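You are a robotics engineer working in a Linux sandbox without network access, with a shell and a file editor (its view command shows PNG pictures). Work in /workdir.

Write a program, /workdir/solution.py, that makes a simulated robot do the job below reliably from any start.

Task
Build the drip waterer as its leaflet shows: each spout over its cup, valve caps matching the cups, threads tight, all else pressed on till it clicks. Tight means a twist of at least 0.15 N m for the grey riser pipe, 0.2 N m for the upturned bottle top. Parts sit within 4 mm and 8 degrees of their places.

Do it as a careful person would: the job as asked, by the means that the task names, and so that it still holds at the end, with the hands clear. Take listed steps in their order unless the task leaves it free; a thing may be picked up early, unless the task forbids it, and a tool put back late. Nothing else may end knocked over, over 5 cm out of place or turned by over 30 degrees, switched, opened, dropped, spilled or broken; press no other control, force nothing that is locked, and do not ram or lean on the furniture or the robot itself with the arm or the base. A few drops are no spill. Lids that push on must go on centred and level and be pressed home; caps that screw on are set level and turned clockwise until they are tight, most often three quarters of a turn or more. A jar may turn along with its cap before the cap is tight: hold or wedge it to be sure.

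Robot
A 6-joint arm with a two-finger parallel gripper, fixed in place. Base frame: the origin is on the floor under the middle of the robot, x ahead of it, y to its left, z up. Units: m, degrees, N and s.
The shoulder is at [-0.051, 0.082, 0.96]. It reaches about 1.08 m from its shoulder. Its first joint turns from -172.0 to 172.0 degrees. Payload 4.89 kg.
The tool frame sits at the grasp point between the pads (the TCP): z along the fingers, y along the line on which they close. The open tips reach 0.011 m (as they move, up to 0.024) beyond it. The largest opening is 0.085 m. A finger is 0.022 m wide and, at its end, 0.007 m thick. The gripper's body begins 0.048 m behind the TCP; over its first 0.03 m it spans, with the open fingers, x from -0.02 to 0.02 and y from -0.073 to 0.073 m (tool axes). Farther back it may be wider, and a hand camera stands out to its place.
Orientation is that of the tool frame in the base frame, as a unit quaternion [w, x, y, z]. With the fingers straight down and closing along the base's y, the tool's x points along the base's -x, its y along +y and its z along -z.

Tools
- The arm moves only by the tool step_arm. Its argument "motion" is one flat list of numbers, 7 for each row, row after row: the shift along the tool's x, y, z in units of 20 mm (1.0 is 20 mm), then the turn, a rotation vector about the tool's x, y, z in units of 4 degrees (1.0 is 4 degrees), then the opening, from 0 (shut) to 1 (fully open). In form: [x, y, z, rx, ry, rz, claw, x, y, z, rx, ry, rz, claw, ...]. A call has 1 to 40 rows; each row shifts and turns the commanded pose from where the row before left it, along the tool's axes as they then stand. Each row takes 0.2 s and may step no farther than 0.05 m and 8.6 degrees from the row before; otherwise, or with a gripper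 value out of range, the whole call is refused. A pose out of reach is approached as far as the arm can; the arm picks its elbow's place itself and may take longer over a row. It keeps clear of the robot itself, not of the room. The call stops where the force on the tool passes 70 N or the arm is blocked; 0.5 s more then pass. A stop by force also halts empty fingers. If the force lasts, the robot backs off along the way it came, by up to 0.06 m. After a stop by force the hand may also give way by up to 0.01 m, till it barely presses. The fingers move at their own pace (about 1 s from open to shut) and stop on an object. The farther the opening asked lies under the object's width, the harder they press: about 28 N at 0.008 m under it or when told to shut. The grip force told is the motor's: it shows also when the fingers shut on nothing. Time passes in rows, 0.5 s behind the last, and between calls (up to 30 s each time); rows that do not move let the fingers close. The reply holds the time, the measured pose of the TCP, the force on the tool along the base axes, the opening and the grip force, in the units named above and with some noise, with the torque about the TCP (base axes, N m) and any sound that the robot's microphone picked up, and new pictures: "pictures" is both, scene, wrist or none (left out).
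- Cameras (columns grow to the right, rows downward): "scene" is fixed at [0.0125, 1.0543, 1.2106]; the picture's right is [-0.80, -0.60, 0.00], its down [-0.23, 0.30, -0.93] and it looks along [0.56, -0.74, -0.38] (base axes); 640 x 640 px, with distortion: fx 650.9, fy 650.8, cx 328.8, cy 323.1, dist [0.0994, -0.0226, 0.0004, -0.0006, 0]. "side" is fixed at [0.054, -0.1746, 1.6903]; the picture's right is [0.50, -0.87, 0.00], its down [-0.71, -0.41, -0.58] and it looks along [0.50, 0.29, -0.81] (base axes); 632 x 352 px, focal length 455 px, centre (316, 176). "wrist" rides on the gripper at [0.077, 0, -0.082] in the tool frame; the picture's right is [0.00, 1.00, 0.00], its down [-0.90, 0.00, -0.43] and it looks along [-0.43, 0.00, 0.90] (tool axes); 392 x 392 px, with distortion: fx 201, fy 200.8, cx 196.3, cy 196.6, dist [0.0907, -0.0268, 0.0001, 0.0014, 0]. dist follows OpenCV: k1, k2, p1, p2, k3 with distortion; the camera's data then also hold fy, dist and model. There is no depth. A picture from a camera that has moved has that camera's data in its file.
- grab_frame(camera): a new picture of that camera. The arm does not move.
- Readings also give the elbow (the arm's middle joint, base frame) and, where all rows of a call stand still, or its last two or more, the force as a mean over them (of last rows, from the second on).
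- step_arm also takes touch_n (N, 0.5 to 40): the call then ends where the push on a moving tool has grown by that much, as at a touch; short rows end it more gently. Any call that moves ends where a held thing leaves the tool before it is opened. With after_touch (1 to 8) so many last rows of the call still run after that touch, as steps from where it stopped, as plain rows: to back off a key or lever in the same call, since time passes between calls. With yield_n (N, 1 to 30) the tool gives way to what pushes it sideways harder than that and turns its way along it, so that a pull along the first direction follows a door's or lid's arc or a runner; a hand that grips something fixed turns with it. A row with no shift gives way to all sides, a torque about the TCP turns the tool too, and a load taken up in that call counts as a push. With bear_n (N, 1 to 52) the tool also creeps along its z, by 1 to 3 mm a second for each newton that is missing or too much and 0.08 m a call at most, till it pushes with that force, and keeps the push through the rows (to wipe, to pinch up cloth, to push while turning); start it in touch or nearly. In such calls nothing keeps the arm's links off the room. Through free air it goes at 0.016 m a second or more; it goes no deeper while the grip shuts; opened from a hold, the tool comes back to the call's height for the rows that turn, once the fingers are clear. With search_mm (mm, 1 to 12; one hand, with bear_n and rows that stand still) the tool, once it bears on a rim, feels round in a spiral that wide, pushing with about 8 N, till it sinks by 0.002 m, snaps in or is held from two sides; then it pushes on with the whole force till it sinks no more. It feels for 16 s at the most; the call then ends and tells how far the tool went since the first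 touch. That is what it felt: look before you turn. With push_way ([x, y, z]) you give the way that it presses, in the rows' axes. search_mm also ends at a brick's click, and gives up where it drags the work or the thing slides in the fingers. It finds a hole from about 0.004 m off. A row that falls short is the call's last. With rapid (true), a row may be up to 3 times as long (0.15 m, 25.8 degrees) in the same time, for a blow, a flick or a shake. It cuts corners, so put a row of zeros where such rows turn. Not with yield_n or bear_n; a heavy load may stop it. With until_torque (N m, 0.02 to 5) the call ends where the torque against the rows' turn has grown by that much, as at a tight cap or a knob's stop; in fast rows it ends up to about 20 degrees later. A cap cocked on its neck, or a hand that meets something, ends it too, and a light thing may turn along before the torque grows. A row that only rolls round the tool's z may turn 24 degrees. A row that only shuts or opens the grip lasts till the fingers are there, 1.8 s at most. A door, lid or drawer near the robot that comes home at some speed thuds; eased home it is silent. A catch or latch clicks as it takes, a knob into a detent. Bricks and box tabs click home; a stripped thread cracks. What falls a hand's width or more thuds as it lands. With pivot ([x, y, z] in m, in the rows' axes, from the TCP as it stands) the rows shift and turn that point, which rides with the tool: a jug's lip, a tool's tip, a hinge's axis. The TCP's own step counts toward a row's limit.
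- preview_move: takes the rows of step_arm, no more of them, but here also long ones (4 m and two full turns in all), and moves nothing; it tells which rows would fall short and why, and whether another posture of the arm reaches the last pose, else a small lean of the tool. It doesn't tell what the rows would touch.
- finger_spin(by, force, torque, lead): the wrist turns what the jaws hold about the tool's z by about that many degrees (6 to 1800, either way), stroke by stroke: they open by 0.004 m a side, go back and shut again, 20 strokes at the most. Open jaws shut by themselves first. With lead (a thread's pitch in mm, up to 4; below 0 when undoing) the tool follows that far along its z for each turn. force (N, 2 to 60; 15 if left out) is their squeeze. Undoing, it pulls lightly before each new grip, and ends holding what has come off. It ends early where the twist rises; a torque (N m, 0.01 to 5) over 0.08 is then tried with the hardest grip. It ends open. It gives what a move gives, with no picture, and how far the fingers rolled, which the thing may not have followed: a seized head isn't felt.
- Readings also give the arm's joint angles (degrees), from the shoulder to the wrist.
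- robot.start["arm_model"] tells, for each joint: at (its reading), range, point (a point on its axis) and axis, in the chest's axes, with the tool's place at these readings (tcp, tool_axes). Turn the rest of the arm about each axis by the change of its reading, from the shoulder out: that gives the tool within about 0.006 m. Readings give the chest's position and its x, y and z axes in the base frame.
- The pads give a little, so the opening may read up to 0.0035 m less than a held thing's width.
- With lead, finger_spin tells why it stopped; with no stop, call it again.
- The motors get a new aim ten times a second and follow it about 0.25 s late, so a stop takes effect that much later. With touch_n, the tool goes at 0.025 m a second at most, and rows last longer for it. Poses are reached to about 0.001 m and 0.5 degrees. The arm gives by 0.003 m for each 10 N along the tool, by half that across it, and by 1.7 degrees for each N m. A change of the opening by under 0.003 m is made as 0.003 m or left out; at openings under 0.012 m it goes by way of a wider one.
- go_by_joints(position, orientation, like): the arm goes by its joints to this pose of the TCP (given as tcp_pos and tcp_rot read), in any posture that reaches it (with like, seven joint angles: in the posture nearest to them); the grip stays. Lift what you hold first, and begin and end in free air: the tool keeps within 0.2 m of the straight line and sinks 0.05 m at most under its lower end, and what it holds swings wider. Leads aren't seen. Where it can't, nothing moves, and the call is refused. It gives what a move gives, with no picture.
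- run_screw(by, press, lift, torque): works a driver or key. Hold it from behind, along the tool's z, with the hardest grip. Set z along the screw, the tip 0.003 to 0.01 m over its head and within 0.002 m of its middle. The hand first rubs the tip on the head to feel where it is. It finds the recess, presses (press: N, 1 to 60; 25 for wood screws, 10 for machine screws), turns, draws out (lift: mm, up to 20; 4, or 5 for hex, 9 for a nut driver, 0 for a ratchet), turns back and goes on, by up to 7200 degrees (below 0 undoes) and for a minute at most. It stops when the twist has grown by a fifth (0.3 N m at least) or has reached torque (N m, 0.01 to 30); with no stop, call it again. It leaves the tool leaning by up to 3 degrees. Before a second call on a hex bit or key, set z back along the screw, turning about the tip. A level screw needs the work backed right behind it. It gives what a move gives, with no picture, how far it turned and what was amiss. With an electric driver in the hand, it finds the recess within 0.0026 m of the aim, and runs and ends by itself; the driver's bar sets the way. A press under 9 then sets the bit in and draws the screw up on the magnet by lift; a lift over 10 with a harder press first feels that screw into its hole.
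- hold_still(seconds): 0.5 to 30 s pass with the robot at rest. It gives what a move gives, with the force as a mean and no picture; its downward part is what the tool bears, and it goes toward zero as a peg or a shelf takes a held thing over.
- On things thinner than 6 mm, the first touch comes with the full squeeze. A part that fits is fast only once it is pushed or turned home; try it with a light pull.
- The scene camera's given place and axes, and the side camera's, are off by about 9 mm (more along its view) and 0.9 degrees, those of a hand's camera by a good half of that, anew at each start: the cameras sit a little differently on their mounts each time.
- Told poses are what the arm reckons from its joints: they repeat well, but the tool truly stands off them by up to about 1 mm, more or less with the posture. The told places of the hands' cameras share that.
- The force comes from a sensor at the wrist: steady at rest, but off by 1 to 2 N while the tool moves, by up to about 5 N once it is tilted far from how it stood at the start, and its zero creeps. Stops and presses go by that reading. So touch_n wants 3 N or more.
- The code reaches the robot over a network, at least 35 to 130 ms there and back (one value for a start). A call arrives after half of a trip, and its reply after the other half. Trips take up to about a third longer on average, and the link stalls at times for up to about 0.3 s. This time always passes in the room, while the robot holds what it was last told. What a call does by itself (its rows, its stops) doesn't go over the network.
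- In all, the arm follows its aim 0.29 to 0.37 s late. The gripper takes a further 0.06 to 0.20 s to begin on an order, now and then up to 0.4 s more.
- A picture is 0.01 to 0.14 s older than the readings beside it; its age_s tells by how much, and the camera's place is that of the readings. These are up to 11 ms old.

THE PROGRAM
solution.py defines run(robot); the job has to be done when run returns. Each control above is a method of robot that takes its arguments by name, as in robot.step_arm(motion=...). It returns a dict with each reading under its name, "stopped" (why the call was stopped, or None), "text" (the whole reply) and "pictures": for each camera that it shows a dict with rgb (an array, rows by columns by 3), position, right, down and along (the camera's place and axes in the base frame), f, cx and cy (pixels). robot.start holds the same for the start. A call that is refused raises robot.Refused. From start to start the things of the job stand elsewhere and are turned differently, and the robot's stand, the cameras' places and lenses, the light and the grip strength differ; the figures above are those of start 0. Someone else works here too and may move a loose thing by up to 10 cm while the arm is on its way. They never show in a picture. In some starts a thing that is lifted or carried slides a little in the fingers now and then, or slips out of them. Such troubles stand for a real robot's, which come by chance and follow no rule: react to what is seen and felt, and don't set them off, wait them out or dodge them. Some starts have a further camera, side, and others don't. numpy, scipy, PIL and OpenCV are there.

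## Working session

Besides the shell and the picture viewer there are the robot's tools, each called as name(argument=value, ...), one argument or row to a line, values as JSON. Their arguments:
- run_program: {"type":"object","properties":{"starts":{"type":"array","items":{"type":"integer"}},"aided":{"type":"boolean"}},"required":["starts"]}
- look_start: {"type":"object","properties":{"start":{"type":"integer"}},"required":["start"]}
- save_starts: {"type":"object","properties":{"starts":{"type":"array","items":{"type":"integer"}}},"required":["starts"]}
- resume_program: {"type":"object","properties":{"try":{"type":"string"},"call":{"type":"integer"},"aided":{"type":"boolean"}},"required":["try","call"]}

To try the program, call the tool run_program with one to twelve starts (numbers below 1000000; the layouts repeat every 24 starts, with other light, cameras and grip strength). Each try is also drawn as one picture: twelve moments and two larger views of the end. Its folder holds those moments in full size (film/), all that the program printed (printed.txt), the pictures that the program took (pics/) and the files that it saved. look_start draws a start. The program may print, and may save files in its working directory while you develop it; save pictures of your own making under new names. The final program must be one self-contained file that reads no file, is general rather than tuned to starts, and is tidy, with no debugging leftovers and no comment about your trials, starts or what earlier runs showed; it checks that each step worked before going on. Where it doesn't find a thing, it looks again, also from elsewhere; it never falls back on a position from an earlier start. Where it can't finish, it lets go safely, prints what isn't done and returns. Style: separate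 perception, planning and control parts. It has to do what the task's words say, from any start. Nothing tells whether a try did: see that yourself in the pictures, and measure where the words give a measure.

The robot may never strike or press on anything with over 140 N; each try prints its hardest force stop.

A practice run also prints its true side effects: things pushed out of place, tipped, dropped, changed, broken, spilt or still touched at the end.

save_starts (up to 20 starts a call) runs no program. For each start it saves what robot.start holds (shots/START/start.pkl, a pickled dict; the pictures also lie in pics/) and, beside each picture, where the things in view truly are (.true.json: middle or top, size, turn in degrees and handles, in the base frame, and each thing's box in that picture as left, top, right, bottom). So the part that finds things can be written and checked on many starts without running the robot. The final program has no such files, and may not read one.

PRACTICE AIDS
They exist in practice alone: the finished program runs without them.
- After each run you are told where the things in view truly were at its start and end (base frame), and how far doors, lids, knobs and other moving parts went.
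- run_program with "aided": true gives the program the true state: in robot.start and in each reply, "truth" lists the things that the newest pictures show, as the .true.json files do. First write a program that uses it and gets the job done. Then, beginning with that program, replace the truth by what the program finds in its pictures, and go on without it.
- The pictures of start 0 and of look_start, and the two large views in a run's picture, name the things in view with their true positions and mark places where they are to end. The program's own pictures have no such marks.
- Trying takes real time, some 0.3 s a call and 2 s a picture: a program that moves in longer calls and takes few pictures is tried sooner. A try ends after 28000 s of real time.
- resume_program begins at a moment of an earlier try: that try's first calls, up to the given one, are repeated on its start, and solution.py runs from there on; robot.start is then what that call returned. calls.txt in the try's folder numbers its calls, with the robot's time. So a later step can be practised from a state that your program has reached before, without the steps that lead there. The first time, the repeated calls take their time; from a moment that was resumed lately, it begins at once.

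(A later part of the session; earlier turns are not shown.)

```bash
cd /workdir && cat src/h_skills.py src/i_job.py
```

```text
def probes(capture, reach=(0.006, 0.003)):
    """Offsets across and along the fingers' line whose captures cover an ellipse, the likeliest first."""
    grid = np.array([(i + j % 2 / 2, 0.866 * j) for i in range(-4, 5) for j in range(-3, 4)]) * 1.7 * capture
    spread = np.linalg.norm(grid / reach, axis=1)
    return grid[np.argsort(spread, kind="stable")][:(spread < 1).sum()]


class Hand:
    """Moves through the known scene and handles the parts, with a check on each step."""

    def __init__(self, arm, planner):
        self.arm, self.planner, self.scene = arm, planner, planner.scene
        self.part, self.hold, self.width = None, None, 0.0

    def move(self, poses, **options):
        """Follows the poses and tells whether it got to their end."""
        finished = self.arm.follow(poses, **options)
        if self.part is not None:
            self.part.pose = self.arm.pose @ self.hold
            if self.arm.opening < 0.5 * self.width:
                self.part = None
                raise Trouble("it slipped out of the fingers")
        return finished

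    def go(self, end, step=0.02):
        """A short straight move through free air."""
        if not self.move(line(self.arm.aim, end, step) + [end]):
            raise Trouble("the arm was stopped")

    def feel(self, end, force, step=0.0015):
        """A slow straight move; tells whether it ended at a touch."""
        return not self.move(line(self.arm.aim, end, step), touch_n=force)

    def travel(self, end, opening=None):
        """Goes to the pose by a clear way, if there is one."""
        space = Space(self.planner.obstacles(self.part), opening or self.arm.opening, self.part, self.hold)
        floor = self.scene.level + (TRAVEL_HEIGHT if self.part is None else CARRY_HEIGHT)
        for path in itertools.islice(space.routes(self.arm.aim, end, floor), 5):
            if self.arm.reaches(path):
                self.arm.asked = opening or self.arm.asked
                if not self.move(path + [end]):
                    raise Trouble("the arm was stopped on its way")
                return True
        return False

    def reach_one_of(self, options, pose_of, tries=8):
        """Travels to the first of the options that there is a way to, and gives that option."""
        for option in itertools.islice(options, tries):
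            if self.travel(*pose_of(option)):
                return option
        raise Trouble("the arm finds no way there")

    def close_on(self, part, tool, width):
        """Goes in along the fingers and shuts them on the part."""
        self.go(tool @ shift(z=min((inverse(tool) @ self.arm.aim)[2, 3], 0)))
        if self.feel(tool, 8, step=0.005):
            raise Trouble("the fingers met something")
        self.width = self.arm.grip(0)
        if abs(self.width - width) > 0.002 + 0.04 * width:
            raise Trouble("the fingers did not get hold of it")
        self.part, self.hold = part, inverse(tool) @ part.pose

    def lift(self, height=LIFT):
        self.go(raised(self.arm.aim, height), step=0.01)

    def release(self, opening=None):
        self.arm.grip(opening or self.width + RELEASE)
        self.part = None

    def back_off(self):
        self.go(self.arm.aim @ shift(z=-BACK_OFF), step=0.012)

    def down(self):
        """The way down in the tool's axes."""
        return [float(v) for v in -self.arm.aim[2, :3]]

    def touch_down(self, tool, joint):
        """Lowers the held part towards that pose till it touches, and gives the height at which it did."""
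        self.go(raised(tool, joint.entry + 0.005), step=0.01)
        self.feel(raised(tool, -0.003), joint.force, step=0.001)
        DEBUG("lowered", ((self.arm.pose - tool)[:3, 3] * 1000).round(1), self.arm.reading["ft_force"])
        return self.arm.pose[2, 3] - tool[2, 3]

    def lower(self, tool, joint):
        """Lowers the held part onto its seat, trying round about where it meets a rim; tells whether it slid on.

        A thread takes its part in by so little that a touch beside it first has to gauge the part's height.
        """
        sideways = unit(tool[:3, 1] * [1, 1, 0])
        if joint.fixing == "screw":
            beside = shift(*0.0125 * sideways) @ tool
            error = np.clip(self.touch_down(beside, joint) - joint.entry, -0.003, 0.006)
            self.hold, tool = inverse(raised(tool, error)) @ tool @ self.hold, raised(tool, error)
            self.go(raised(beside, error + joint.entry + 0.005), step=0.01)
        for across, aside in probes(joint.capture):
            target = shift(*across * np.cross(sideways, Z) + aside * sideways) @ tool
            if self.touch_down(target, joint) < joint.play:
                return True
            self.go(raised(target, joint.entry + 0.005), step=0.01)
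        return False

    def push_home(self):
        """Pushes down ever harder until there is a click; tells whether there was one."""
        for force in (22, 40):
            if not self.arm.clicked:
                self.feel(raised(self.arm.aim, -0.008 - 0.0003 * force), force)
                DEBUG("pushed", force, self.arm.pose[:3, 3].round(4), self.arm.sounds)
        if not self.arm.clicked:
            self.move([self.arm.aim] * 8, bear_n=52, push_way=self.down())
            DEBUG("borne", self.arm.pose[:3, 3].round(4), self.arm.sounds, self.arm.reading["ft_force"])
            self.move([self.arm.aim] * 5, bear_n=2, push_way=self.down())
        return self.arm.clicked

    def press(self, part):
        """Presses the part home with the shut fingertips; tells whether it clicked."""
        self.arm.grip(0)
        _, tool = self.reach_one_of(self.planner.pressings(part), lambda option: [raised(option[1], 0.012)])
        if not self.feel(raised(tool, -0.008), 5):
            raise Trouble("it is not there to be pressed")
        DEBUG("top", ((self.arm.pose - tool)[:3, 3] * 1000).round(1))
        clicked = self.push_home()
        self.go(raised(tool, 0.03), step=0.01)
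        return clicked

    def screw(self, part, seat):
        """Turns the part clockwise, stroke by stroke, until it is tight; a cocked thread is undone and begun anew."""
        strokes, opening = self.planner.strokes(part)
        if len(strokes) < 4:
            raise Trouble("there is no room to turn it")
        self.reach_one_of([strokes[0]], lambda tool: [tool @ shift(z=-BACK_OFF), opening])
        if self.feel(strokes[0], 5, step=0.005):
            raise Trouble("the fingers met something")
        count = int(np.ceil(MOST_TURNING / STROKE_STEP / (len(strokes) - 1)))
        tight = any(self.stroke(part, strokes, opening) for _ in range(count))
        home = part.pose[2, 3] - seat[2, 3] < 0.004
        if tight and not home:
            for _ in range(count // 3):
                self.stroke(part, strokes[::-1], opening, undoing=True)
        self.back_off()
        if not (tight and home):
            raise Trouble("its thread is cocked" if tight else "it does not get tight")

    def stroke(self, part, tools, opening, undoing=False):
        """Grips the part at the first of the poses and turns it through them; tells whether it got tight."""
        def nearest():
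            return int(np.argmin([gap(tool, self.arm.aim)[1] for tool in tools]))

        if nearest():
            self.move([*tools[nearest()::-1], tools[0]])
        unloaded = self.arm.reading["torque"][2]
        if abs(self.arm.grip(0) - part.kind.grips[0][1]) > 0.006:
            raise Trouble("the fingers did not get hold of it")
        start, tight = self.arm.pose[2, 3], False
        for limit in [0.6] if undoing else [0.08, 0.1, 0.12, 0.14]:
            if tight or nearest() > len(tools) - 3:
                break
            ahead = [raised(tool, self.arm.aim[2, 3] - tool[2, 3]) for tool in tools[nearest() + 1:]]
            if not self.move(ahead, bear_n=2 if undoing else 5, push_way=self.down(), until_torque=limit):
                tight = not undoing and self.tighten(part, unloaded, (len(tools) + 1 - nearest()) * STROKE_STEP)
        DEBUG("stroke", nearest(), round((start - self.arm.pose[2, 3]) * 1000, 1), "over seat", round((part.pose - self.scene.goal(part))[2, 3] * 1000 - (start - self.arm.pose[2, 3]) * 1000, 1), unloaded, self.arm.reading["torque"], self.arm.reading["ft_force"])
        part.pose = raised(part.pose, self.arm.pose[2, 3] - start)
        self.arm.grip(opening)
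        return tight

    def tighten(self, part, unloaded, room):
        """Turns on in small steps until the twist is well over what the thread needs; tells whether it got there."""
        axis, aim, twists = shift(*part.pose[:3, 3]), self.arm.aim, []
        for angle in range(2, room + 1, 2):
            self.move([axis @ turn(Z, -angle) @ inverse(axis) @ aim] * 2)
            twists.append(self.arm.reading["torque"][2] - unloaded)
            if twists[-1] > part.joint.torque + 0.08 or (len(twists) > 5 and max(twists[-4:]) < 0.085):
                break
        DEBUG("twists", np.round(twists, 2))
        return max(twists) > part.joint.torque + 0.04


class Scout:
    """Takes the camera to where it sees a thing, and keeps the scene up to date."""

    def __init__(self, hand):
        self.hand, self.arm, self.planner, self.scene = hand, hand.arm, hand.planner, hand.scene
        self.camera = Camera(self.arm.reading["pictures"]["wrist"])

    def look(self):
        return View(self.camera, self.arm.photograph(), self.arm.opening)

    def look_at(self, thing, target, distance, wishes):
        """A view of the target for each wish of (yaw, pitch) that can be met more or less."""
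        views = []
        for wish in wishes:
            fresh = (tool for tool in self.planner.viewpoints(thing, target, distance, *wish)
                     if all(gap(tool, view.tool)[1] > 25 for view in views))
            if any(self.hand.travel(tool) for tool in itertools.islice(fresh, 8)):
                views.append(self.look())
        return views

    def look_from(self, tools):
        """Views from poses high over everything."""
        views = []
        for tool in tools:
            path = swing(self.arm.aim, tool)
            if path is not None and self.arm.reaches(path):
                self.hand.move(path + [tool])
                views.append(self.look())
        return views

    def sweep(self, height, across=(0.5,)):
        """Views of the whole table, in rows along it."""
        (x0, y0), (x1, y1) = self.scene.low, self.scene.high
        views = []
        for share in across:
            row = np.linspace(y0 + 0.12, y1 - 0.12, int((y1 - y0) / 0.7 / height))
            for y in row if self.arm.aim[1, 3] < row.mean() else row[::-1]:
                tools = (flat(*(1 - pull) * np.array([x0 + share * (x1 - x0), y]), self.scene.level + height)
                         @ FLIP @ turn(Y, -3) for pull in (0, 0.08, 0.16))
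                if any(joints_for(tool) is not None and self.hand.travel(tool) for tool in tools):
                    views.append(self.look())
        return views

    def find_table(self):
        self.arm.grip(MAX_OPENING)
        height = max(self.arm.aim[2, 3], SHOULDER[2] + 0.12)
        self.hand.go(raised(self.arm.aim, height - self.arm.aim[2, 3]))
        for bearings in ((60, 30, 0, -30), (-60, -15, 15, 45, 90)):
            views = self.look_from(flat(*SHOULDER[:2], height, bearing) @ shift(0.46) @ FLIP @ turn(Y, 5)
                                   for bearing in bearings)
            if self.scene.find_table(views, np.arange(0.4, SHOULDER[2], 0.02)):
                return views
        raise Trouble("the table is not to be seen")

    def survey(self):
        """Finds the table and all things on it, and calibrates the camera's mount on the base."""
        scene, base = self.scene, self.scene.base
        views = self.find_table()
        for across in ((0.5,), (0.3, 0.6)):
            views += self.sweep(0.34, across)
            if scene.find_base(views):
                break
        else:
            raise Trouble("the base is not to be seen")
        scene.settle(scene.leaflet, scene.search(scene.leaflet, scene.plan_view(views, 0.006)))
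        views += self.look_at(base, base.centre, 0.31, ((-110, 0), (-55, -15), (0, -30), (0, 15), (55, -15), (110, 0)))
        scene.calibrate(views)
        scene.find_things(views)

    def inspect(self, thing, pose):
        """Looks closely at where the thing is thought to be, and gives the fit with its views."""
        distance = max(0.22, 0.1 + thing.kind.radius)
        views = self.look_at(thing, apply(pose, thing.kind.centre), distance, ((-70, -15), (70, -15), (0, 0)))
        row = self.scene.refine(thing, pose, views)
        DEBUG("confirm", thing.name, round(row[0], 2), "moved", (row[1][:3, 3] - pose[:3, 3]).round(4), ERR(thing, row[1]))
        return row

    def search_plans(self, thing, views):
        """Maps to search in: round where the thing last was, then of the whole table, from new views as needed."""
        cell = 0.006 if thing.kind.radius > 0.1 else 0.003
        if thing.pose is not None:
            around = thing.centre
            yield self.scene.plan_view(views, cell, around, 0.15)
            yield self.scene.plan_view(self.look_at(thing, around, 0.36, ((0, 0), (-100, 0), (100, 0))), cell, around, 0.3)
        yield self.scene.plan_view(self.sweep(0.34), cell)
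        yield self.scene.plan_view(self.sweep(0.2, (0.25, 0.55, 0.8)), cell)

    def sightings(self, thing):
        """Close looks at the places where the thing may be: first where it was, then wherever the pictures suggest."""
        views, empty = [], []
        if thing.pose is not None:
            row = self.inspect(thing, thing.pose)
            views = row[2]
            yield row
        for plan in self.search_plans(thing, views):
            if thing.kind is SPOUT and self.scene.settle(self.scene.rack, self.scene.search(self.scene.rack, plan), 0.3):
                self.scene.find_spouts(plan.views)
                if thing.pose is not None:
                    yield self.inspect(thing, thing.pose)
            for _ in range(2):
                quality, pose, _ = self.scene.search(thing, plan, empty)
                DEBUG("searched for", thing.name, round(quality, 2), None if pose is None else pose[:3, 3].round(3))
                if quality < 0.2:
                    break
                yield self.inspect(thing, pose)
                empty.append(thing.kind.solids.moved(pose))

    def locate(self, thing):
        """Finds the thing; where no sighting is sure, the best one has to do."""
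        rows = []
        for row in self.sightings(thing):
            if self.scene.settle(thing, row, thing.kind.sure):
                return
            rows.append(row)
        if not rows or not self.scene.settle(thing, max(rows, key=lambda row: row[0]), 0.3):
            thing.pose = None
            raise Trouble("it is not to be found")

    def still_there(self, thing, view):
        """The thing's pose as this view has it, or None if it is no longer where it was."""
        pose = self.scene.checked(thing, view)
        DEBUG("check", thing.name, None if pose is None else ((pose - thing.pose)[:3, 3] * 1000).round(1), ERR(thing, pose))
        return pose

    def sees_in_place(self, part):
        """Whether the part shows at its place, from here or else from close by."""
        if self.still_there(part, self.look()) is not None:
            return True
        quality, part.pose, _ = self.inspect(part, part.pose)
        return quality > 0.25 and self.scene.is_seated(part)


# ======================================================================================
# The job
# ======================================================================================

ON_TABLE = Joint("rest", 0.006, 0.02, 0.002, 4)
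ATTEMPTS = 5


class Job:
    """Puts the parts on the base, one by one in the leaflet's order."""

    def __init__(self, robot):
        self.scene, self.arm = Scene(), Arm(robot)
        self.planner = Planner(self.scene)
        self.hand = Hand(self.arm, self.planner)
        self.scout = Scout(self.hand)

    def take(self, part, goal):
        """Picks the part up with a grasp that suits the goal."""
        _, grasp = self.hand.reach_one_of(
            self.planner.transfers(part, part.pose, goal),
            lambda option: [part.pose @ option[1].tool @ shift(z=-BACK_OFF), option[1].opening])
        DEBUG("grasp", grasp.key, grasp.bearing)
        pose = self.scout.still_there(part, self.scout.look())
        if pose is None:
            raise Trouble("it is no longer where it was")
        part.pose = pose
        self.hand.close_on(part, part.pose @ grasp.tool, grasp.width)
        SNAP(self.scout)
        self.hand.lift()

    def set_down(self, part, place, joint):
        """Brings the held part to its place on the base, or to a pose on the table, and lowers it there."""
        hand, base = self.hand, self.scene.base
        on_base, looked = joint is not ON_TABLE, False
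        for _ in range(3):
            goal = base.pose @ place if on_base else place
            _, tool = hand.reach_one_of(self.planner.settings(part, goal, hand.hold, hand.width + RELEASE),
                                        lambda option: [raised(option[1], HOVER)])
            spin = inverse(goal) @ tool @ hand.hold
            view = self.scout.look()
            hand.hold = inverse(view.tool) @ self.scene.in_hand(part, hand.hold, view)
            if on_base:
                seen = self.scout.still_there(base, view)
                if seen is None and not looked:
                    looked = True
                    self.scout.locate(base)
                    continue
                goal = goal if seen is None else seen @ place
            tool = goal @ spin @ inverse(hand.hold)
            if hand.lower(tool, joint):
                return
            hand.go(raised(tool, HOVER), step=0.01)
        raise Trouble("it does not slide onto its seat")

    def fetch(self, part):
        """Gets the part into the hand, by way of the table where it has to be taken anew."""
        for _ in range(4):
            goal = self.scene.goal(part)
            if next(self.planner.transfers(part, part.pose, goal), None):
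                return self.take(part, goal)
            stopover = next(self.planner.stopovers(part, goal), None)
            if stopover is None:
                break
            self.take(part, stopover)
            self.set_down(part, stopover, ON_TABLE)
            self.hand.release()
            self.hand.back_off()
            self.scout.locate(part)
        raise Trouble("there is no way to take it")

    def install(self, part):
        hand, fixing = self.hand, part.joint.fixing
        self.scout.locate(part)
        self.arm.sounds.clear()
        if fixing == "push" or not self.scene.is_seated(part):
            self.fetch(part)
            self.arm.sounds.clear()
            self.set_down(part, part.place, part.joint)
            if fixing == "push":
                hand.push_home()
            hand.release()
            hand.back_off()
        if fixing == "press" and not self.arm.clicked:
            hand.press(part)
        if fixing in ("press", "push") and not self.arm.clicked:
            raise Trouble("it does not click")
        if fixing == "screw":
            hand.screw(part, self.scene.goal(part))
        part.pose = self.scene.goal(part)
        if not self.scout.sees_in_place(part):
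            raise Trouble("it is not to be seen in its place")
        part.pose, part.fixed = self.scene.goal(part), True

    def put_aside(self, part):
        """Lowers the held part onto a free spot of the table, or else onto whatever is beneath it."""
        hand = self.hand
        with contextlib.suppress(Trouble):
            hand.lift()
            for pose in self.planner.resting_places(part):
                if next(self.planner.settings(part, pose, hand.hold, hand.width + RELEASE), None):
                    return self.set_down(part, pose, ON_TABLE)
        if hand.part is not None:
            hand.feel(raised(self.arm.aim, self.scene.level - part.centre[2]), ON_TABLE.force, step=0.004)

    def recover(self):
        """Frees the hand and draws it back."""
        with contextlib.suppress(Trouble):
            if self.hand.part is not None:
                self.put_aside(self.hand.part)
        with contextlib.suppress(Trouble):
            if self.arm.asked == 0 and self.arm.opening > 0.002:
                self.hand.release(self.arm.opening + RELEASE)
            self.hand.back_off()

    def run(self):
        self.scout.survey()
        for part in self.scene.parts:
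            if part.beneath is not None and not any(p.fixed for p in self.scene.parts if p.name == part.beneath):
                continue
            for _ in range(ATTEMPTS):
                try:
                    DEBUG("=====", part.name)
                    self.install(part)
                    break
                except Trouble as trouble:
                    print(f"{part.name}: {trouble}")
                    self.recover()


def run(robot):
    Job(robot).run()
```

```bash
cd /workdir && ls dev && cat dev/hooks.py dev/build.py dev/t1.py dev/x_drop.py dev/m.py dev/sh.sh dev/ed.py; ls; ls runs 2>/dev/null | tail
```

```text
b1.py
b2.py
b3.py
b4.py
b5.py
b6.py
b7.py
b8.py
build.py
cal.pkl
cal2.pkl
ed.py
ef.py
h1.py
hooks.py
k1.py
k2.py
m.py
p1.py
p2.py
q1.py
q10.py
q11.py
q12.py
q13.py
q14.py
q15.py
q16.py
q2.py
q3.py
q4.py
q5.py
q6.py
q7.py
q8.py
q9.py
r1.py
r2.py
r3.py
r4.py
r5.py
r6.py
r7.py
scenes.pkl
see.py
sh.sh
t1.py
x0.pkl
x_drop.py
xhead.py


# ---- development hooks
import pickle, time, traceback
np.set_printoptions(precision=4, suppress=True, linewidth=250, legacy='1.25')
LOG, TRUTH, STATE, MAXPICS = [], [], {}, 260
OUT = open('debug.txt', 'w', buffering=1); say = print
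def print(*a): say(*a, file=OUT)
def DEBUG(*a): print('  %.0fs #%d' % (STATE['job'].arm.reading['time_s'], STATE['calls']), *a)
def SNAP(scout):
    if STATE['aided']: scout.look()
def true_centre(thing, pose):
    n = thing.name
    key = {'riser pipe': 'pipe', 'drain cap': 'drain', 'bottle top': 'bottle'}.get(n, n)
    if n.endswith('cup'): key = n.split()[0] + ' succ'
    if n.endswith('spout'): key = 'spout'
    c = [t for t in TRUTH if key in t['name']]
    mine = apply(pose, {'succ': [0.009, 0, 0.037], 'spout': [0.0285, 0, 0.055], 'base': [0, 0, 0.029]}.get(key.split()[-1], thing.kind.centre))
    return (min(c, key=lambda t: np.linalg.norm(t['centre'] - mine)) if c else None), mine
def ERR(thing, pose):
    if pose is None: return 'NONE'
    t, mine = true_centre(thing, pose)
    if t is None: return ''
    yaw = '' if thing.kind.symmetric else ' yaw %.1f' % wrap(heading(pose[:3, 0]) - t['yaw'] + 90 * (thing.kind is SPOUT))
    return 'ERR %s tilt %.0f/%d%s' % (((mine - t['centre']) * 1000).round(1), angle_between(pose[:3, 2], Z), t['tilt'], yaw)
class Spy:
    def __init__(s, robot): s.r, s.start, s.Refused = robot, robot.start, robot.Refused
    def __getattr__(s, name):
        def call(**k):
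            r = getattr(s.r, name)(**k); STATE['calls'] += 1
            if name == 'grab_frame':
                TRUTH[:] = r.get('truth') or []; j = STATE['job']
                if len(LOG) > MAXPICS: raise KeyboardInterrupt
                import sys
                f = sys._getframe(); names = []
                while f: names.append(f.f_code.co_name); f = f.f_back
                LOG.append(dict(call=STATE['calls'], by=names[3:7], picture=r['pictures']['wrist'], opening=j.arm.opening, truth=list(TRUTH), poses=[t.pose for t in j.scene.things],
                                correction=j.scout.camera.correction, hold=j.hand.hold, held=j.hand.part and j.hand.part.name, table=(j.scene.level, j.scene.low, j.scene.high)))
            elif name == 'preview_move':
                if 'short' in r['text']: DEBUG('PREVIEW', r['text'][:200])
            else:
                extra = [l for l in r['text'].splitlines() if l.split(':')[0] not in ('time_s', 'tcp_pos', 'tcp_rot', 'ft_force', 'torque', 'opening', 'finger_force', 'joint angles', 'elbow', 'chest position', 'chest axes', 'mean force') and not l.startswith('joints allow') and 'changed by as much' not in l]
                if extra: DEBUG('TEXT', ' | '.join(extra)[:300])
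            return r
        return call
def run(robot):
    t0 = time.time(); STATE.update(calls=0, aided='truth' in robot.start)
    job = STATE['job'] = Job(Spy(robot))
    try: job.run()
    except BaseException: print(traceback.format_exc())
    pickle.dump(LOG, open('log.pkl', 'wb'))
    for f in (print, say): f('END', [p.name for p in job.scene.parts if not p.fixed], 'robot %.0fs real %.0fs cpu %.0fs pics %d' % (job.arm.reading['time_s'], time.time() - t0, time.process_time(), len(LOG)))
import sys,glob,re
SRC=sorted(glob.glob('/workdir/src/*.py'),key=lambda f:f.replace('a2_','az_').replace('/a_','/aa_'))
s=''.join(open(f).read() for f in SRC)
if sys.argv[1:]==['final']:
    s=''.join(l for l in s.splitlines(True) if not re.match(r'\s*(DEBUG|SNAP)\(',l))
else: s+=open('/workdir/dev/hooks.py').read()
compile(s,'solution.py','exec'); open('/workdir/solution.py','w').write(s); print(len(s.splitlines()),'lines')
exec(open('/workdir/dev/m.py').read())
import re
VERB='v' in sys.argv; STATE['verbose']=VERB
ims=[]
key=sys.argv[1]
for s in (29,32,35,38):
    cam,L=loadrun(22,s); calls=[e['call'] for e in L]
    for l in open('/workdir/runs/022_start%d/debug.txt'%s):
        m=re.search(r'#(\d+) DROPPED (.*?) 0\.\d+ .* from \[(.*?)\] (.*)',l)
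        if not m or not m[2].endswith(key): continue
        i=calls.index(int(m[1])); sc=scene_of(L[i]); p=named(sc,m[2]); V=[e['view'] for e in L[i:i+4]]
        at=np.array(m[3].split(),float)
        if key!='spout' and 'None' not in m[4]: at=np.array(eval(m[4].split(')')[0]+')')[0])
        if at[2]<0.7: continue
        t0=time.time(); q,P,vs=sc.search(p,sc.plan_view(V,0.003,at,0.15),fallen=True)
        print(s,m[1],m[2],round(q,2),None if P is None else (apply(P,p.kind.centre).round(4),round(angle_between(P[:3,2],Z))),m[4][:45],'%.1fs'%(time.time()-t0))
        if P is not None:
            v=V[2]; ims.append(draw(v,apply(P,outline(p.kind,P,v,sc.solids(p))[0]),5 if key=='cap' else 2,150 if key=='spout' else 110,apply(P,p.kind.centre)))
tile(ims,4 if key=='spout' else 6)

def drop_run(self):
    self.scout.survey()
    rng = np.random.default_rng(int(abs(self.scene.base.pose[0, 3]) * 1e6))
    hand, sc = self.hand, self.scene
    for k in [0, 4, 8, 1, 5, 10, 6, 12, 2, 7, 14, 16, 3]:
        part = sc.parts[k]
        try:
            DEBUG('=====', part.name)
            self.scout.locate(part)
            goal = sc.goal(part)
            if not next(self.planner.transfers(part, part.pose, goal), None): continue
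            self.take(part, goal)
            h = rng.choice([0.0, 0.02, 0.06])
            if h: hand.lift(h)
            d = unit((goal[:3, 3] - part.pose[:3, 3]) * [1, 1, 0])
            at = part.centre
            self.arm.asked = min(hand.width + 0.016, 0.085); hand.part = None
            v = rng.choice([0, 0.004, 0.012]) if part.kind is not SPOUT else 0.002
            self.arm.follow([shift(*d * v * i + 0.004 * i * Z) @ self.arm.aim for i in range(1, 5)])
            hand.back_off()
            old, part.pose = part.pose, None
            at[2] = sc.level + 0.015
            self.scout.look_at(part, at, 0.3, ((0, 0),))
            t, _ = true_centre(part, old)
            if t is not None and np.linalg.norm(t['centre'] - at) < 0.4: at = np.array(t['centre'])
            DEBUG('DROPPED', part.name, h, v, 'from', old[:3, 3].round(3), t and (t['centre'], t['tilt'], t['yaw']), self.arm.sounds); self.arm.sounds.clear()
            self.scout.look_at(part, at, 0.22, ((-70, -15), (70, -15), (0, 0)) + (((160, -30), (0, -45)) if 'cap' in part.name else ()))
        except Trouble as trouble:
            print(f"{part.name}: {trouble}"); self.recover()
Job.run = drop_run
import sys,pickle,glob,time; sys.path.insert(0,'/workdir'); sys.path.insert(0,'/workdir/dev')
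SRC=sorted(glob.glob('/workdir/src/*.py'),key=lambda f:f.replace('a2_','az_').replace('/a_','/aa_'))
exec(compile(''.join(open(f).read() for f in SRC),'all','exec'))
np.set_printoptions(precision=4,suppress=True,linewidth=200)
LOGS={int(f.split('start')[1].split('/')[0]):f for f in glob.glob('/workdir/runs/01[67]_start*/log.pkl')}
def load(f):
    L=pickle.load(open(LOGS.get(f,f),'rb')); cam=Camera(L[0][2]); V=[]; T={}
    for tag,d,p,t in L:
        v=View(cam,p,d['opening']); v.tag=tag; v.truth=t; V.append(v)
        for x in t or []: T[(x['name'],tuple(x['centre']))]=x
    return cam,V,list(T.values())
def tile(ims,cols,f='v/a.png'):
    h=max(i.shape[0] for i in ims); w=max(i.shape[1] for i in ims)
    M=np.zeros(((len(ims)+cols-1)//cols*h,cols*w,3),np.uint8)
    for k,i in enumerate(ims): M[k//cols*h:k//cols*h+i.shape[0],k%cols*w:k%cols*w+i.shape[1]]=i
    cv2.imwrite('/workdir/'+f,M)
def draw(v,P,scale=3,crop=None,at=None):
    im=cv2.resize(v.rgb[...,::-1],None,fx=scale,fy=scale,interpolation=cv2.INTER_CUBIC)
    uv=v.project(P) if len(P) else np.zeros((0,2))
    for u in (uv+0.5)*scale-0.5:
        if abs(u).max()<5000: cv2.circle(im,(int(round(u[0])),int(round(u[1]))),1,(255,0,255),-1)
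    if crop:
        m=(((np.median(uv,0) if at is None else v.project(np.array([at]))[0])+.5)*scale).astype(int); im=cv2.copyMakeBorder(im,crop,crop,crop,crop,0); m=np.clip(m,0,int(392*scale)); im=im[m[1]:m[1]+2*crop,m[0]:m[0]+2*crop]
    return im
def true_pose(t):
    n=t['name']; c=np.array(t['centre'])
    if 'cup' in n: return flat(c[0],c[1],0.72,t['yaw'])@shift(-0.009)
    if 'spout' in n: return flat(c[0],c[1],0.732,t['yaw']-90)@shift(-0.0285)
    if t['tilt']>4: 
        P=turn(Z,t['yaw'])@turn(Y,t['tilt']); return shift(*c)@P@shift(0,0,-(0.055 if 'pipe' in n else 0.0205))
    return flat(c[0],c[1],t['foot_top_z'][0],t['yaw'])
def DEBUG(*a):
    if VERB: print('   ',*a)
VERB=False; STATE={}
def truth_for(th,T):
    key={'riser pipe':'pipe','base':'base','strainer':'strainer','drain cap':'drain'}.get(th.name)
    if th.name.endswith('cup'): key=th.name.split()[0]+' succ'
    if 'valve' in th.name: key=th.name
    if 'spout' in th.name and 'rack' not in th.name: key='spout'
    c=[t for t in T if key and key in t['name']]
    if not c or th.pose is None: return None
    return min((true_pose(t) for t in c),key=lambda P:np.linalg.norm(P[:3,3]-th.pose[:3,3]))
def err(th,T):
    P=truth_for(th,T)
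    if P is None: return ''
    return ' err %s tilt %.1f yaw %.1f'%(np.round((th.centre-apply(P,th.kind.centre))*1000,1),angle_between(P[:3,2],th.pose[:3,2]),0 if th.kind.symmetric else wrap(heading(th.pose[:3,0])-heading(P[:3,0])))
def overlay(sc,v,scale=2):
    P=[apply(t.pose,outline(t.kind,t.pose,v,sc.solids(t))[0]) for t in sc.things if t.pose is not None]
    im=cv2.resize(v.rgb[...,::-1],None,fx=scale,fy=scale,interpolation=cv2.INTER_CUBIC)
    for u in np.round((v.project(np.concatenate(P))+0.5)*scale-0.5).astype(int):
        if 0<=u.min() and u.max()<392*scale: im[u[1],u[0]]=(255,0,255)
    return im
def loadrun(n,start=None):
    f=glob.glob('/workdir/runs/%03d_start%s/log.pkl'%(n,'*' if start is None else start))[0]
    L=pickle.load(open(f,'rb')); cam=Camera(L[0]['picture'])
    for e in L: e['view']=View(cam,e['picture'],e['opening'])
    cam.correction=L[-1]['correction']
    return cam,L
def scene_of(e):
    sc=Scene(); sc.level,sc.low,sc.high=e['table']
    for t,p in zip(sc.things,e['poses']): t.pose=p
    return sc
def named(sc,n): return [t for t in sc.things if t.name==n][0]
#!/bin/bash
# brief of a run: troubles and odd lines
for d in /workdir/runs/$1_start${2:-*}; do echo "## $(basename $d)"; python3 - $d <<'P'
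import sys,re
import os
L=open(sys.argv[1]+('/debug.txt' if os.path.exists(sys.argv[1]+'/debug.txt') else '/printed.txt')).read().splitlines(); part=''
for l in L:
    if '=====' in l: part=l.split('===== ')[1]; continue
    show=not l.startswith('  ') or 'PREVIEW' in l or 'searched' in l or 'borne' in l or 'pushed 40' in l or 'NOTE' in l
    if 'TEXT' in l and not re.search(r'TEXT (heard: snap$|stopped in row \d+: the torque)',l): show=True
    m=re.search(r'ERR \[(.*?)\] tilt (\d+)/(\d+)( yaw (.*))?',l)
    if m and 'survey' not in l and (max(abs(float(x)) for x in m[1].split())>2 or abs(int(m[2])-int(m[3]))>3 or abs(float(m[5] or 0))>4): show=True
    if 'check ' in l and 'None' in l: show=True
    m=re.search(r'confirm .*? (\d\.\d+) moved',l)
    if m and float(m[1])<0.48: show=True
    if show and not l.startswith('    ') and not l.startswith('  File'): print(part[:9].ljust(9),l[:200])
P
done
def sub(f,a,b):
    f='/workdir/'+f; s=open(f).read(); assert s.count(a)==1,(f,s.count(a),a); open(f,'w').write(s.replace(a,b,1))
def cut(f,a,b,new):
    """replace from the start of a up to the start of b (None: the end)"""
    f='/workdir/'+f; s=open(f).read(); i=s.index(a); j=len(s) if b is None else s.index(b,i+1); open(f,'w').write(s[:i]+new+s[j:])
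__pycache__
dev
ex0.py
lib0.py
mont.py
pics
runs
shots
solution.py
src
start0
tr.py
v
021_start16
021_start5
021_start6
021_start7
021_start8
021_start9
022_start29
022_start32
022_start35
022_start38
```

```bash
cd /workdir && python dev/t1.py cap; cp v/a.png v/b.png; python dev/t1.py cup
```

```text
29 102 red valve cap 0.81 (array([0.5384, 0.3496, 0.7299]), 3) ([0.538, 0.349, 0.73], 0, 179.0) [] 2.0s
29 202 yellow valve cap 0.78 (array([0.4943, 0.4764, 0.7305]), 0) ([0.493, 0.476, 0.73], 0, -159.0) [] 2.0s
29 271 blue valve cap 0.75 (array([0.5296, 0.4174, 0.7305]), 0) ([0.528, 0.417, 0.73], 0, 46.0) [] 1.9s
29 309 drain cap 0.67 (array([0.5407, 0.2123, 0.73  ]), 0) ([0.54, 0.212, 0.73], 0, -61.0) [] 2.9s
32 102 red valve cap 0.79 (array([0.9016, 0.2248, 0.7308]), 2) ([0.901, 0.226, 0.73], 0, 46.0) [] 1.9s
32 185 yellow valve cap 0.78 (array([0.5283, 0.1192, 0.731 ]), 90) ([0.528, 0.12, 0.731], 86, -6.0) [] 1.9s
32 263 blue valve cap 0.79 (array([0.5   , 0.3887, 0.7302]), 3) ([0.5, 0.389, 0.73], 0, 135.0) [] 1.8s
32 301 drain cap 0.72 (array([0.589 , 0.4392, 0.7299]), 0) ([0.589, 0.44, 0.73], 0, 95.0) [] 2.1s
32 370 white valve cap 0.73 (array([0.5757, 0.2502, 0.7303]), 2) ([0.575, 0.251, 0.73], 0, 98.0) [] 1.8s
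35 249 blue valve cap 0.75 (array([0.7534, 0.1691, 0.7302]), 0) ([0.754, 0.169, 0.73], 0, 162.0) [] 1.4s
35 287 drain cap 0.69 (array([0.7904, 0.077 , 0.7297]), 0) ([0.791, 0.076, 0.73], 0, 75.0) [] 2.0s
35 356 white valve cap 0.71 (array([0.4555, 0.03  , 0.7296]), 1) ([0.456, 0.029, 0.73], 0, -67.0) [] 1.8s
38 179 yellow valve cap 0.75 (array([0.8282, 0.1513, 0.7297]), 4) ([0.828, 0.151, 0.73], 0, 84.0) [] 1.8s
38 350 white valve cap 0.8 (array([0.569 , 0.2582, 0.731 ]), 90) ([0.569, 0.258, 0.731], 90, 128.0) [] 1.7s
29 70 red cup 0.38 (array([0.4756, 0.036 , 0.7457]), 92) ([0.475, 0.035, 0.742], 90, 103.0) [] 2.1s
29 171 yellow cup 0.7 (array([0.4689, 0.5517, 0.7425]), 87) ([0.468, 0.552, 0.742], 90, -148.0) [] 2.4s
29 347 blue cup 0.61 (array([0.4115, 0.429 , 0.7416]), 90) ([0.41, 0.429, 0.742], 90, 83.0) ['thud'] 1.9s
29 456 white cup 0.64 (array([0.4677, 0.2971, 0.7568]), 4) ([0.467, 0.297, 0.757], 0, 62.0) [] 2.1s
32 70 red cup 0.38 (array([0.4497, 0.2047, 0.7397]), 74) ([0.45, 0.205, 0.742], 90, 124.0) [] 2.0s
32 338 blue cup 0.67 (array([ 0.499 , -0.0606,  0.7583]), 1) ([0.499, -0.061, 0.757], 0, -93.0) [] 1.9s
32 471 white cup 0.73 (array([0.5417, 0.5987, 0.7424]), 88) ([0.541, 0.599, 0.742], 90, 101.0) [] 2.9s
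35 69 red cup 0.71 (array([ 0.4268, -0.1494,  0.7433]), 89) ([0.427, -0.15, 0.744], 90, -139.0) [] 2.4s
35 148 yellow cup 0.71 (array([0.3754, 0.2421, 0.7408]), 90) ([0.376, 0.242, 0.742], 90, 136.0) [] 2.1s
35 324 blue cup 0.66 (array([0.4516, 0.0955, 0.7573]), 1) ([0.453, 0.095, 0.757], 0, -90.0) [] 2.2s
35 458 white cup 0.71 (array([0.455 , 0.3743, 0.7423]), 90) ([0.456, 0.374, 0.742], 90, -116.0) [] 2.5s
38 70 red cup 0.61 (array([0.5609, 0.2073, 0.743 ]), 90) ([0.561, 0.207, 0.745], 90, 97.0) [] 2.9s
38 309 blue cup 0.7 (array([ 0.5707, -0.0199,  0.7415]), 89) ([0.571, -0.021, 0.742], 90, 155.0) [] 2.2s
38 452 white cup 0.35 (array([0.5033, 0.3747, 0.7549]), 65) ([0.493, 0.358, 0.75], 90, -175.0) [] 2.7s
```

View /workdir/v/a.png

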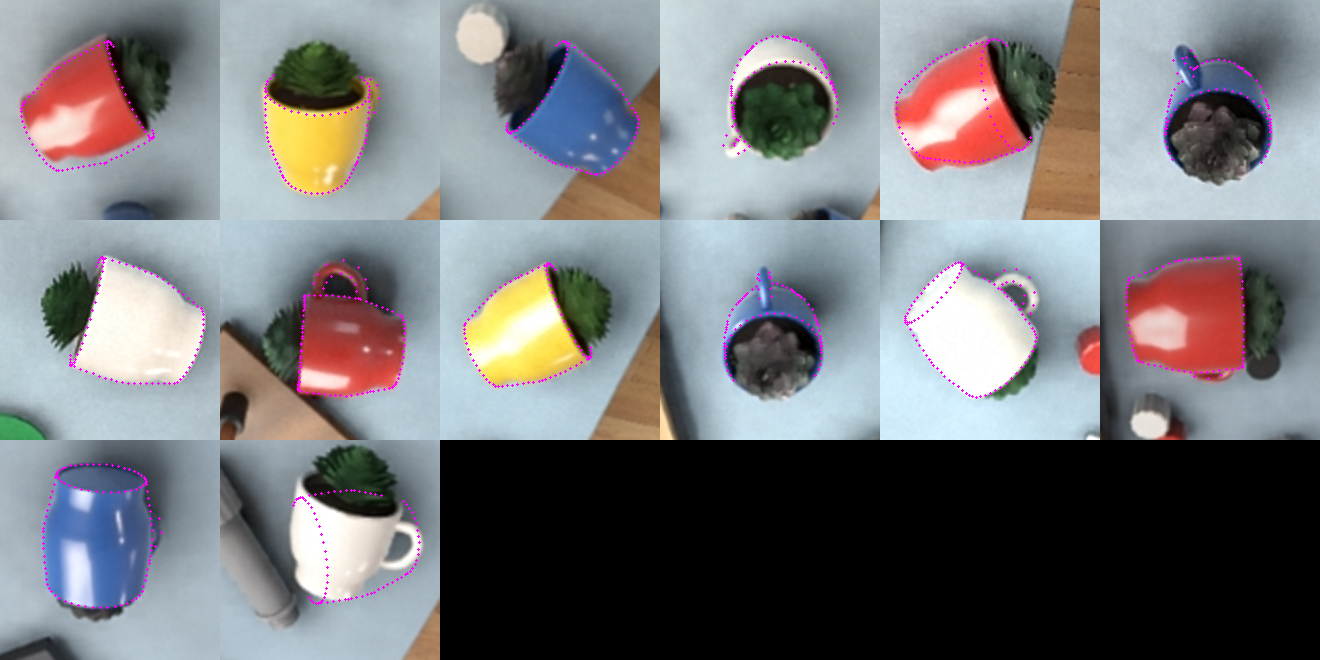

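```bash
cd /workdir && cp v/a.png v/c.png; python dev/t1.py cup v | head -150 | cut -c1-170
```

```text
      tried candidates 0.24 0.18 [[0.0, 0.0, 1.0], [0.464, 0.027, 0.72]]
      tried tumbled 0.89 0.33 [[-0.919, -0.209, -0.333], [0.514, 0.037, 0.756]]
      tried tumbled 0.87 0.26 [[-0.519, 0.062, -0.852], [0.497, 0.024, 0.788]]
      tried tumbled 0.85 0.29 [[-0.892, -0.425, -0.151], [0.512, 0.048, 0.746]]
      tried tumbled 0.85 0.34 [[-0.97, -0.226, -0.088], [0.515, 0.04, 0.738]]
      tried tumbled 0.85 0.25 [[-0.967, -0.255, 0.027], [0.511, 0.035, 0.758]]
      tried tumbled 0.84 0.38 [[-0.974, -0.223, -0.033], [0.513, 0.038, 0.753]]
29 70 red cup 0.38 (array([0.4756, 0.036 , 0.7457]), 92) ([0.475, 0.035, 0.742], 90, 103.0) [] 2.1s
      tried candidates 0.22 0.17 [[0.0, 0.0, 1.0], [0.477, 0.551, 0.72]]
      tried candidates 0.13 0.18 [[0.0, 0.0, 1.0], [0.458, 0.558, 0.72]]
      tried candidates 0.09 0.04 [[0.0, 0.0, 1.0], [0.5, 0.455, 0.72]]
      tried tumbled 0.91 0.69 [[0.518, -0.853, 0.058], [0.455, 0.587, 0.746]]
      tried tumbled 0.9 0.7 [[0.519, -0.853, 0.06], [0.455, 0.587, 0.746]]
      tried tumbled 0.89 0.7 [[0.519, -0.853, 0.057], [0.455, 0.587, 0.746]]
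      tried tumbled 0.87 0.7 [[0.519, -0.853, 0.057], [0.455, 0.587, 0.746]]
      tried tumbled 0.86 0.7 [[0.519, -0.853, 0.056], [0.455, 0.587, 0.746]]
      tried tumbled 0.85 0.7 [[0.519, -0.853, 0.058], [0.455, 0.587, 0.746]]
29 171 yellow cup 0.7 (array([0.4689, 0.5517, 0.7425]), 87) ([0.468, 0.552, 0.742], 90, -148.0) [] 2.4s
      tried candidates 0.28 0.17 [[0.0, 0.0, 1.0], [0.412, 0.422, 0.72]]
      tried candidates 0.17 0.12 [[0.0, 0.0, 1.0], [0.541, 0.409, 0.72]]
      tried candidates 0.12 0.15 [[0.0, 0.0, 1.0], [0.392, 0.429, 0.72]]
      tried tumbled 0.91 0.42 [[0.875, -0.177, 0.451], [0.379, 0.429, 0.725]]
      tried tumbled 0.89 0.6 [[0.993, -0.122, 0.007], [0.374, 0.426, 0.746]]
      tried tumbled 0.89 0.61 [[0.992, -0.125, 0.007], [0.374, 0.427, 0.746]]
      tried tumbled 0.86 0.61 [[0.992, -0.126, 0.01], [0.374, 0.426, 0.746]]
      tried tumbled 0.85 0.61 [[0.993, -0.122, 0.008], [0.374, 0.426, 0.746]]
      tried tumbled 0.83 0.22 [[0.785, -0.097, -0.611], [0.384, 0.424, 0.787]]
29 347 blue cup 0.61 (array([0.4115, 0.429 , 0.7416]), 90) ([0.41, 0.429, 0.742], 90, 83.0) ['thud'] 1.9s
      tried candidates 0.3 0.64 [[-0.068, -0.022, 0.997], [0.466, 0.29, 0.719]]
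      tried tumbled 0.61 0.63 [[-0.069, -0.024, 0.997], [0.466, 0.29, 0.72]]
      tried tumbled 0.6 0.63 [[-0.07, -0.021, 0.997], [0.466, 0.29, 0.719]]
      tried tumbled 0.58 0.08 [[-0.919, -0.075, -0.388], [0.479, 0.389, 0.787]]
      tried tumbled 0.57 0.08 [[-0.964, 0.19, -0.186], [0.484, 0.373, 0.754]]
      tried tumbled 0.55 0.1 [[-0.765, -0.223, -0.605], [0.478, 0.396, 0.799]]
      tried tumbled 0.55 0.63 [[-0.067, -0.028, 0.997], [0.466, 0.29, 0.72]]
29 456 white cup 0.64 (array([0.4677, 0.2971, 0.7568]), 4) ([0.467, 0.297, 0.757], 0, 62.0) [] 2.0s
      tried candidates 0.25 0.19 [[0.0, 0.0, 1.0], [0.442, 0.197, 0.72]]
      tried tumbled 0.86 0.36 [[-0.787, -0.59, -0.182], [0.485, 0.226, 0.744]]
      tried tumbled 0.85 0.37 [[-0.826, -0.536, -0.173], [0.487, 0.221, 0.745]]
      tried tumbled 0.84 0.21 [[-0.562, -0.37, -0.74], [0.473, 0.208, 0.79]]
      tried tumbled 0.83 0.36 [[-0.823, -0.566, -0.045], [0.484, 0.224, 0.74]]
      tried tumbled 0.82 0.38 [[-0.81, -0.518, 0.276], [0.485, 0.219, 0.734]]
      tried tumbled 0.81 0.22 [[-0.58, 0.089, -0.809], [0.47, 0.192, 0.785]]
32 70 red cup 0.38 (array([0.4497, 0.2047, 0.7397]), 74) ([0.45, 0.205, 0.742], 90, 124.0) [] 1.9s
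      tried candidates 0.35 0.63 [[0.0, 0.0, 1.0], [0.499, -0.052, 0.72]]
      tried tumbled 0.62 0.65 [[-0.004, -0.021, 1.0], [0.499, -0.051, 0.722]]
      tried tumbled 0.58 0.67 [[-0.007, -0.021, 1.0], [0.5, -0.051, 0.721]]
      tried tumbled 0.58 0.28 [[0.021, 0.018, -1.0], [0.498, -0.053, 0.794]]
      tried tumbled 0.58 0.52 [[-0.105, 0.068, 0.992], [0.504, -0.056, 0.721]]
      tried tumbled 0.58 0.22 [[0.308, 0.649, 0.696], [0.473, -0.091, 0.737]]
      tried tumbled 0.57 0.66 [[-0.002, -0.021, 1.0], [0.499, -0.051, 0.722]]
32 338 blue cup 0.67 (array([ 0.499 , -0.0606,  0.7583]), 1) ([0.499, -0.061, 0.757], 0, -93.0) [] 1.9s
      tried candidates 0.28 0.2 [[0.0, 0.0, 1.0], [0.538, 0.59, 0.72]]
      tried candidates 0.15 0.45 [[0.0, 0.0, 1.0], [0.679, 0.706, 0.72]]
      tried candidates 0.14 0.22 [[0.0, 0.0, 1.0], [0.578, 0.451, 0.72]]
      tried candidates 0.12 0.2 [[0.0, 0.0, 1.0], [0.679, 0.718, 0.72]]
      tried candidates 0.09 0.12 [[0.0, 0.0, 1.0], [0.523, 0.597, 0.72]]
      tried tumbled 0.87 0.72 [[0.983, 0.178, 0.031], [0.507, 0.585, 0.746]]
      tried tumbled 0.85 0.73 [[0.984, 0.178, 0.031], [0.506, 0.585, 0.746]]
      tried tumbled 0.84 0.72 [[0.983, 0.179, 0.029], [0.506, 0.585, 0.747]]
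      tried tumbled 0.83 0.72 [[0.983, 0.179, 0.026], [0.506, 0.585, 0.747]]
      tried tumbled 0.83 0.72 [[0.983, 0.179, 0.028], [0.506, 0.585, 0.747]]
      tried tumbled 0.77 0.73 [[0.983, 0.179, 0.03], [0.506, 0.585, 0.746]]
32 471 white cup 0.73 (array([0.5417, 0.5987, 0.7424]), 88) ([0.541, 0.599, 0.742], 90, 101.0) [] 2.7s
      tried candidates 0.28 0.22 [[0.0, 0.0, 1.0], [0.431, -0.143, 0.72]]
      tried candidates 0.16 0.19 [[0.0, 0.0, 1.0], [0.412, -0.146, 0.72]]
      tried tumbled 0.86 0.7 [[0.667, -0.742, 0.067], [0.408, -0.117, 0.745]]
      tried tumbled 0.85 0.65 [[0.672, -0.734, 0.1], [0.408, -0.118, 0.744]]
      tried tumbled 0.83 0.71 [[0.67, -0.742, 0.012], [0.408, -0.116, 0.746]]
      tried tumbled 0.83 0.7 [[0.674, -0.739, 0.007], [0.408, -0.117, 0.746]]
      tried tumbled 0.82 0.4 [[0.659, -0.508, -0.554], [0.41, -0.127, 0.774]]
      tried tumbled 0.82 0.62 [[0.672, -0.733, 0.101], [0.408, -0.118, 0.744]]
35 69 red cup 0.71 (array([ 0.4268, -0.1494,  0.7433]), 89) ([0.427, -0.15, 0.744], 90, -139.0) [] 2.2s
      tried candidates 0.23 0.19 [[0.0, 0.0, 1.0], [0.372, 0.233, 0.72]]
      tried tumbled 0.83 0.7 [[-0.697, -0.717, 0.012], [0.406, 0.264, 0.746]]
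      tried tumbled 0.82 0.69 [[-0.696, -0.718, 0.015], [0.406, 0.264, 0.746]]
      tried tumbled 0.82 0.7 [[-0.696, -0.718, 0.015], [0.406, 0.264, 0.746]]
      tried tumbled 0.82 0.71 [[-0.696, -0.718, 0.006], [0.406, 0.264, 0.746]]
      tried tumbled 0.79 0.7 [[-0.696, -0.718, 0.011], [0.406, 0.264, 0.746]]
      tried tumbled 0.79 0.2 [[-0.302, -0.591, -0.748], [0.385, 0.258, 0.797]]
35 148 yellow cup 0.71 (array([0.3754, 0.2421, 0.7408]), 90) ([0.376, 0.242, 0.742], 90, 136.0) [] 2.0s
      tried candidates 0.39 0.64 [[0.0, 0.0, 1.0], [0.452, 0.104, 0.72]]
      tried tumbled 0.64 0.65 [[-0.02, -0.008, 1.0], [0.452, 0.105, 0.72]]
      tried tumbled 0.62 0.66 [[-0.018, -0.006, 1.0], [0.452, 0.104, 0.72]]
      tried tumbled 0.6 0.28 [[0.024, 0.011, -1.0], [0.45, 0.104, 0.793]]
      tried tumbled 0.59 0.65 [[-0.018, -0.006, 1.0], [0.452, 0.104, 0.72]]
      tried tumbled 0.58 0.65 [[-0.019, -0.007, 1.0], [0.452, 0.105, 0.72]]
      tried tumbled 0.58 0.66 [[-0.019, -0.009, 1.0], [0.452, 0.105, 0.72]]
35 324 blue cup 0.66 (array([0.4516, 0.0955, 0.7573]), 1) ([0.453, 0.095, 0.757], 0, -90.0) [] 2.1s
      tried candidates 0.19 0.19 [[0.0, 0.0, 1.0], [0.451, 0.384, 0.72]]
      tried candidates 0.18 0.08 [[0.0, 0.0, 1.0], [0.555, 0.353, 0.72]]
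      tried candidates 0.16 0.14 [[0.0, 0.0, 1.0], [0.479, 0.377, 0.72]]
      tried candidates 0.14 0.09 [[0.0, 0.0, 1.0], [0.589, 0.356, 0.72]]
      tried tumbled 0.93 0.7 [[-0.896, 0.444, 0.006], [0.491, 0.364, 0.747]]
      tried tumbled 0.93 0.7 [[-0.897, 0.442, 0.002], [0.491, 0.364, 0.747]]
      tried tumbled 0.92 0.71 [[-0.895, 0.446, 0.003], [0.491, 0.364, 0.747]]
      tried tumbled 0.88 0.7 [[-0.896, 0.445, 0.004], [0.491, 0.364, 0.747]]
      tried tumbled 0.88 0.71 [[-0.897, 0.443, 0.003], [0.491, 0.364, 0.747]]
      tried tumbled 0.88 0.7 [[-0.896, 0.444, 0.002], [0.491, 0.364, 0.747]]
35 458 white cup 0.71 (array([0.455 , 0.3743, 0.7423]), 90) ([0.456, 0.374, 0.742], 90, -116.0) [] 2.4s
      tried candidates 0.24 0.17 [[0.0, 0.0, 1.0], [0.6, 0.291, 0.72]]
      tried candidates 0.23 0.19 [[0.0, 0.0, 1.0], [0.55, 0.197, 0.72]]
      tried candidates 0.2 0.28 [[0.63, 0.505, 0.59], [0.56, 0.19, 0.738]]
      tried tumbled 0.87 0.6 [[-0.994, -0.11, -0.001], [0.598, 0.203, 0.746]]
      tried tumbled 0.86 0.61 [[-0.994, -0.106, -0.003], [0.599, 0.203, 0.746]]
      tried tumbled 0.85 0.29 [[-0.657, 0.215, -0.722], [0.583, 0.188, 0.783]]
      tried tumbled 0.85 0.19 [[-0.742, -0.404, 0.534], [0.588, 0.224, 0.73]]
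      tried tumbled 0.83 0.6 [[-0.991, -0.13, -0.003], [0.598, 0.204, 0.748]]
      tried tumbled 0.83 0.6 [[-0.992, -0.13, -0.002], [0.598, 0.204, 0.748]]
38 70 red cup 0.61 (array([0.5609, 0.2073, 0.743 ]), 90) ([0.561, 0.207, 0.745], 90, 97.0) [] 2.8s
      tried candidates 0.25 0.11 [[0.0, 0.0, 1.0], [0.57, 0.0, 0.72]]
      tried candidates 0.12 0.13 [[0.0, 0.0, 1.0], [0.557, -0.03, 0.72]]
      tried tumbled 0.9 0.7 [[0.443, 0.896, 0.021], [0.56, -0.056, 0.746]]
      tried tumbled 0.82 0.7 [[0.442, 0.897, 0.022], [0.56, -0.056, 0.746]]
      tried tumbled 0.82 0.69 [[0.443, 0.896, 0.022], [0.56, -0.056, 0.746]]
      tried tumbled 0.8 0.7 [[0.443, 0.896, 0.023], [0.56, -0.056, 0.746]]
      tried tumbled 0.8 0.69 [[0.442, 0.897, 0.023], [0.56, -0.056, 0.746]]
      tried tumbled 0.8 0.7 [[0.443, 0.896, 0.023], [0.56, -0.056, 0.746]]
38 309 blue cup 0.7 (array([ 0.5707, -0.0199,  0.7415]), 89) ([0.571, -0.021, 0.742], 90, 155.0) [] 2.1s
      tried candidates 0.38 0.22 [[0.0, 0.0, 1.0], [0.503, 0.378, 0.72]]
      tried candidates 0.3 0.23 [[0.0, 0.0, 1.0], [0.585, 0.258, 0.72]]
      tried candidates 0.29 0.18 [[0.0, 0.0, 1.0], [0.59, 0.386, 0.72]]
      tried candidates 0.19 0.14 [[0.0, 0.0, 1.0], [0.492, 0.358, 0.72]]
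      tried candidates 0.12 0.17 [[0.0, 0.0, 1.0], [0.635, 0.402, 0.72]]
      tried candidates 0.1 0.14 [[0.0, 0.0, 1.0], [0.635, 0.367, 0.72]]
      tried tumbled 0.97 0.29 [[0.913, -0.234, 0.333], [0.481, 0.384, 0.73]]
      tried tumbled 0.96 0.3 [[0.81, -0.201, 0.551], [0.481, 0.379, 0.74]]
      tried tumbled 0.95 0.26 [[0.861, 0.507, -0.044], [0.469, 0.358, 0.749]]
      tried tumbled 0.94 0.35 [[0.875, 0.235, 0.423], [0.47, 0.36, 0.745]]
      tried tumbled 0.93 0.33 [[0.792, 0.499, 0.35], [0.471, 0.351, 0.741]]
      tried tumbled 0.92 0.32 [[0.667, 0.744, -0.045], [0.473, 0.343, 0.754]]
38 452 white cup 0.35 (array([0.5033, 0.3747, 0.7549]), 65) ([0.493, 0.358, 0.75], 90, -175.0) [] 2.6s
```

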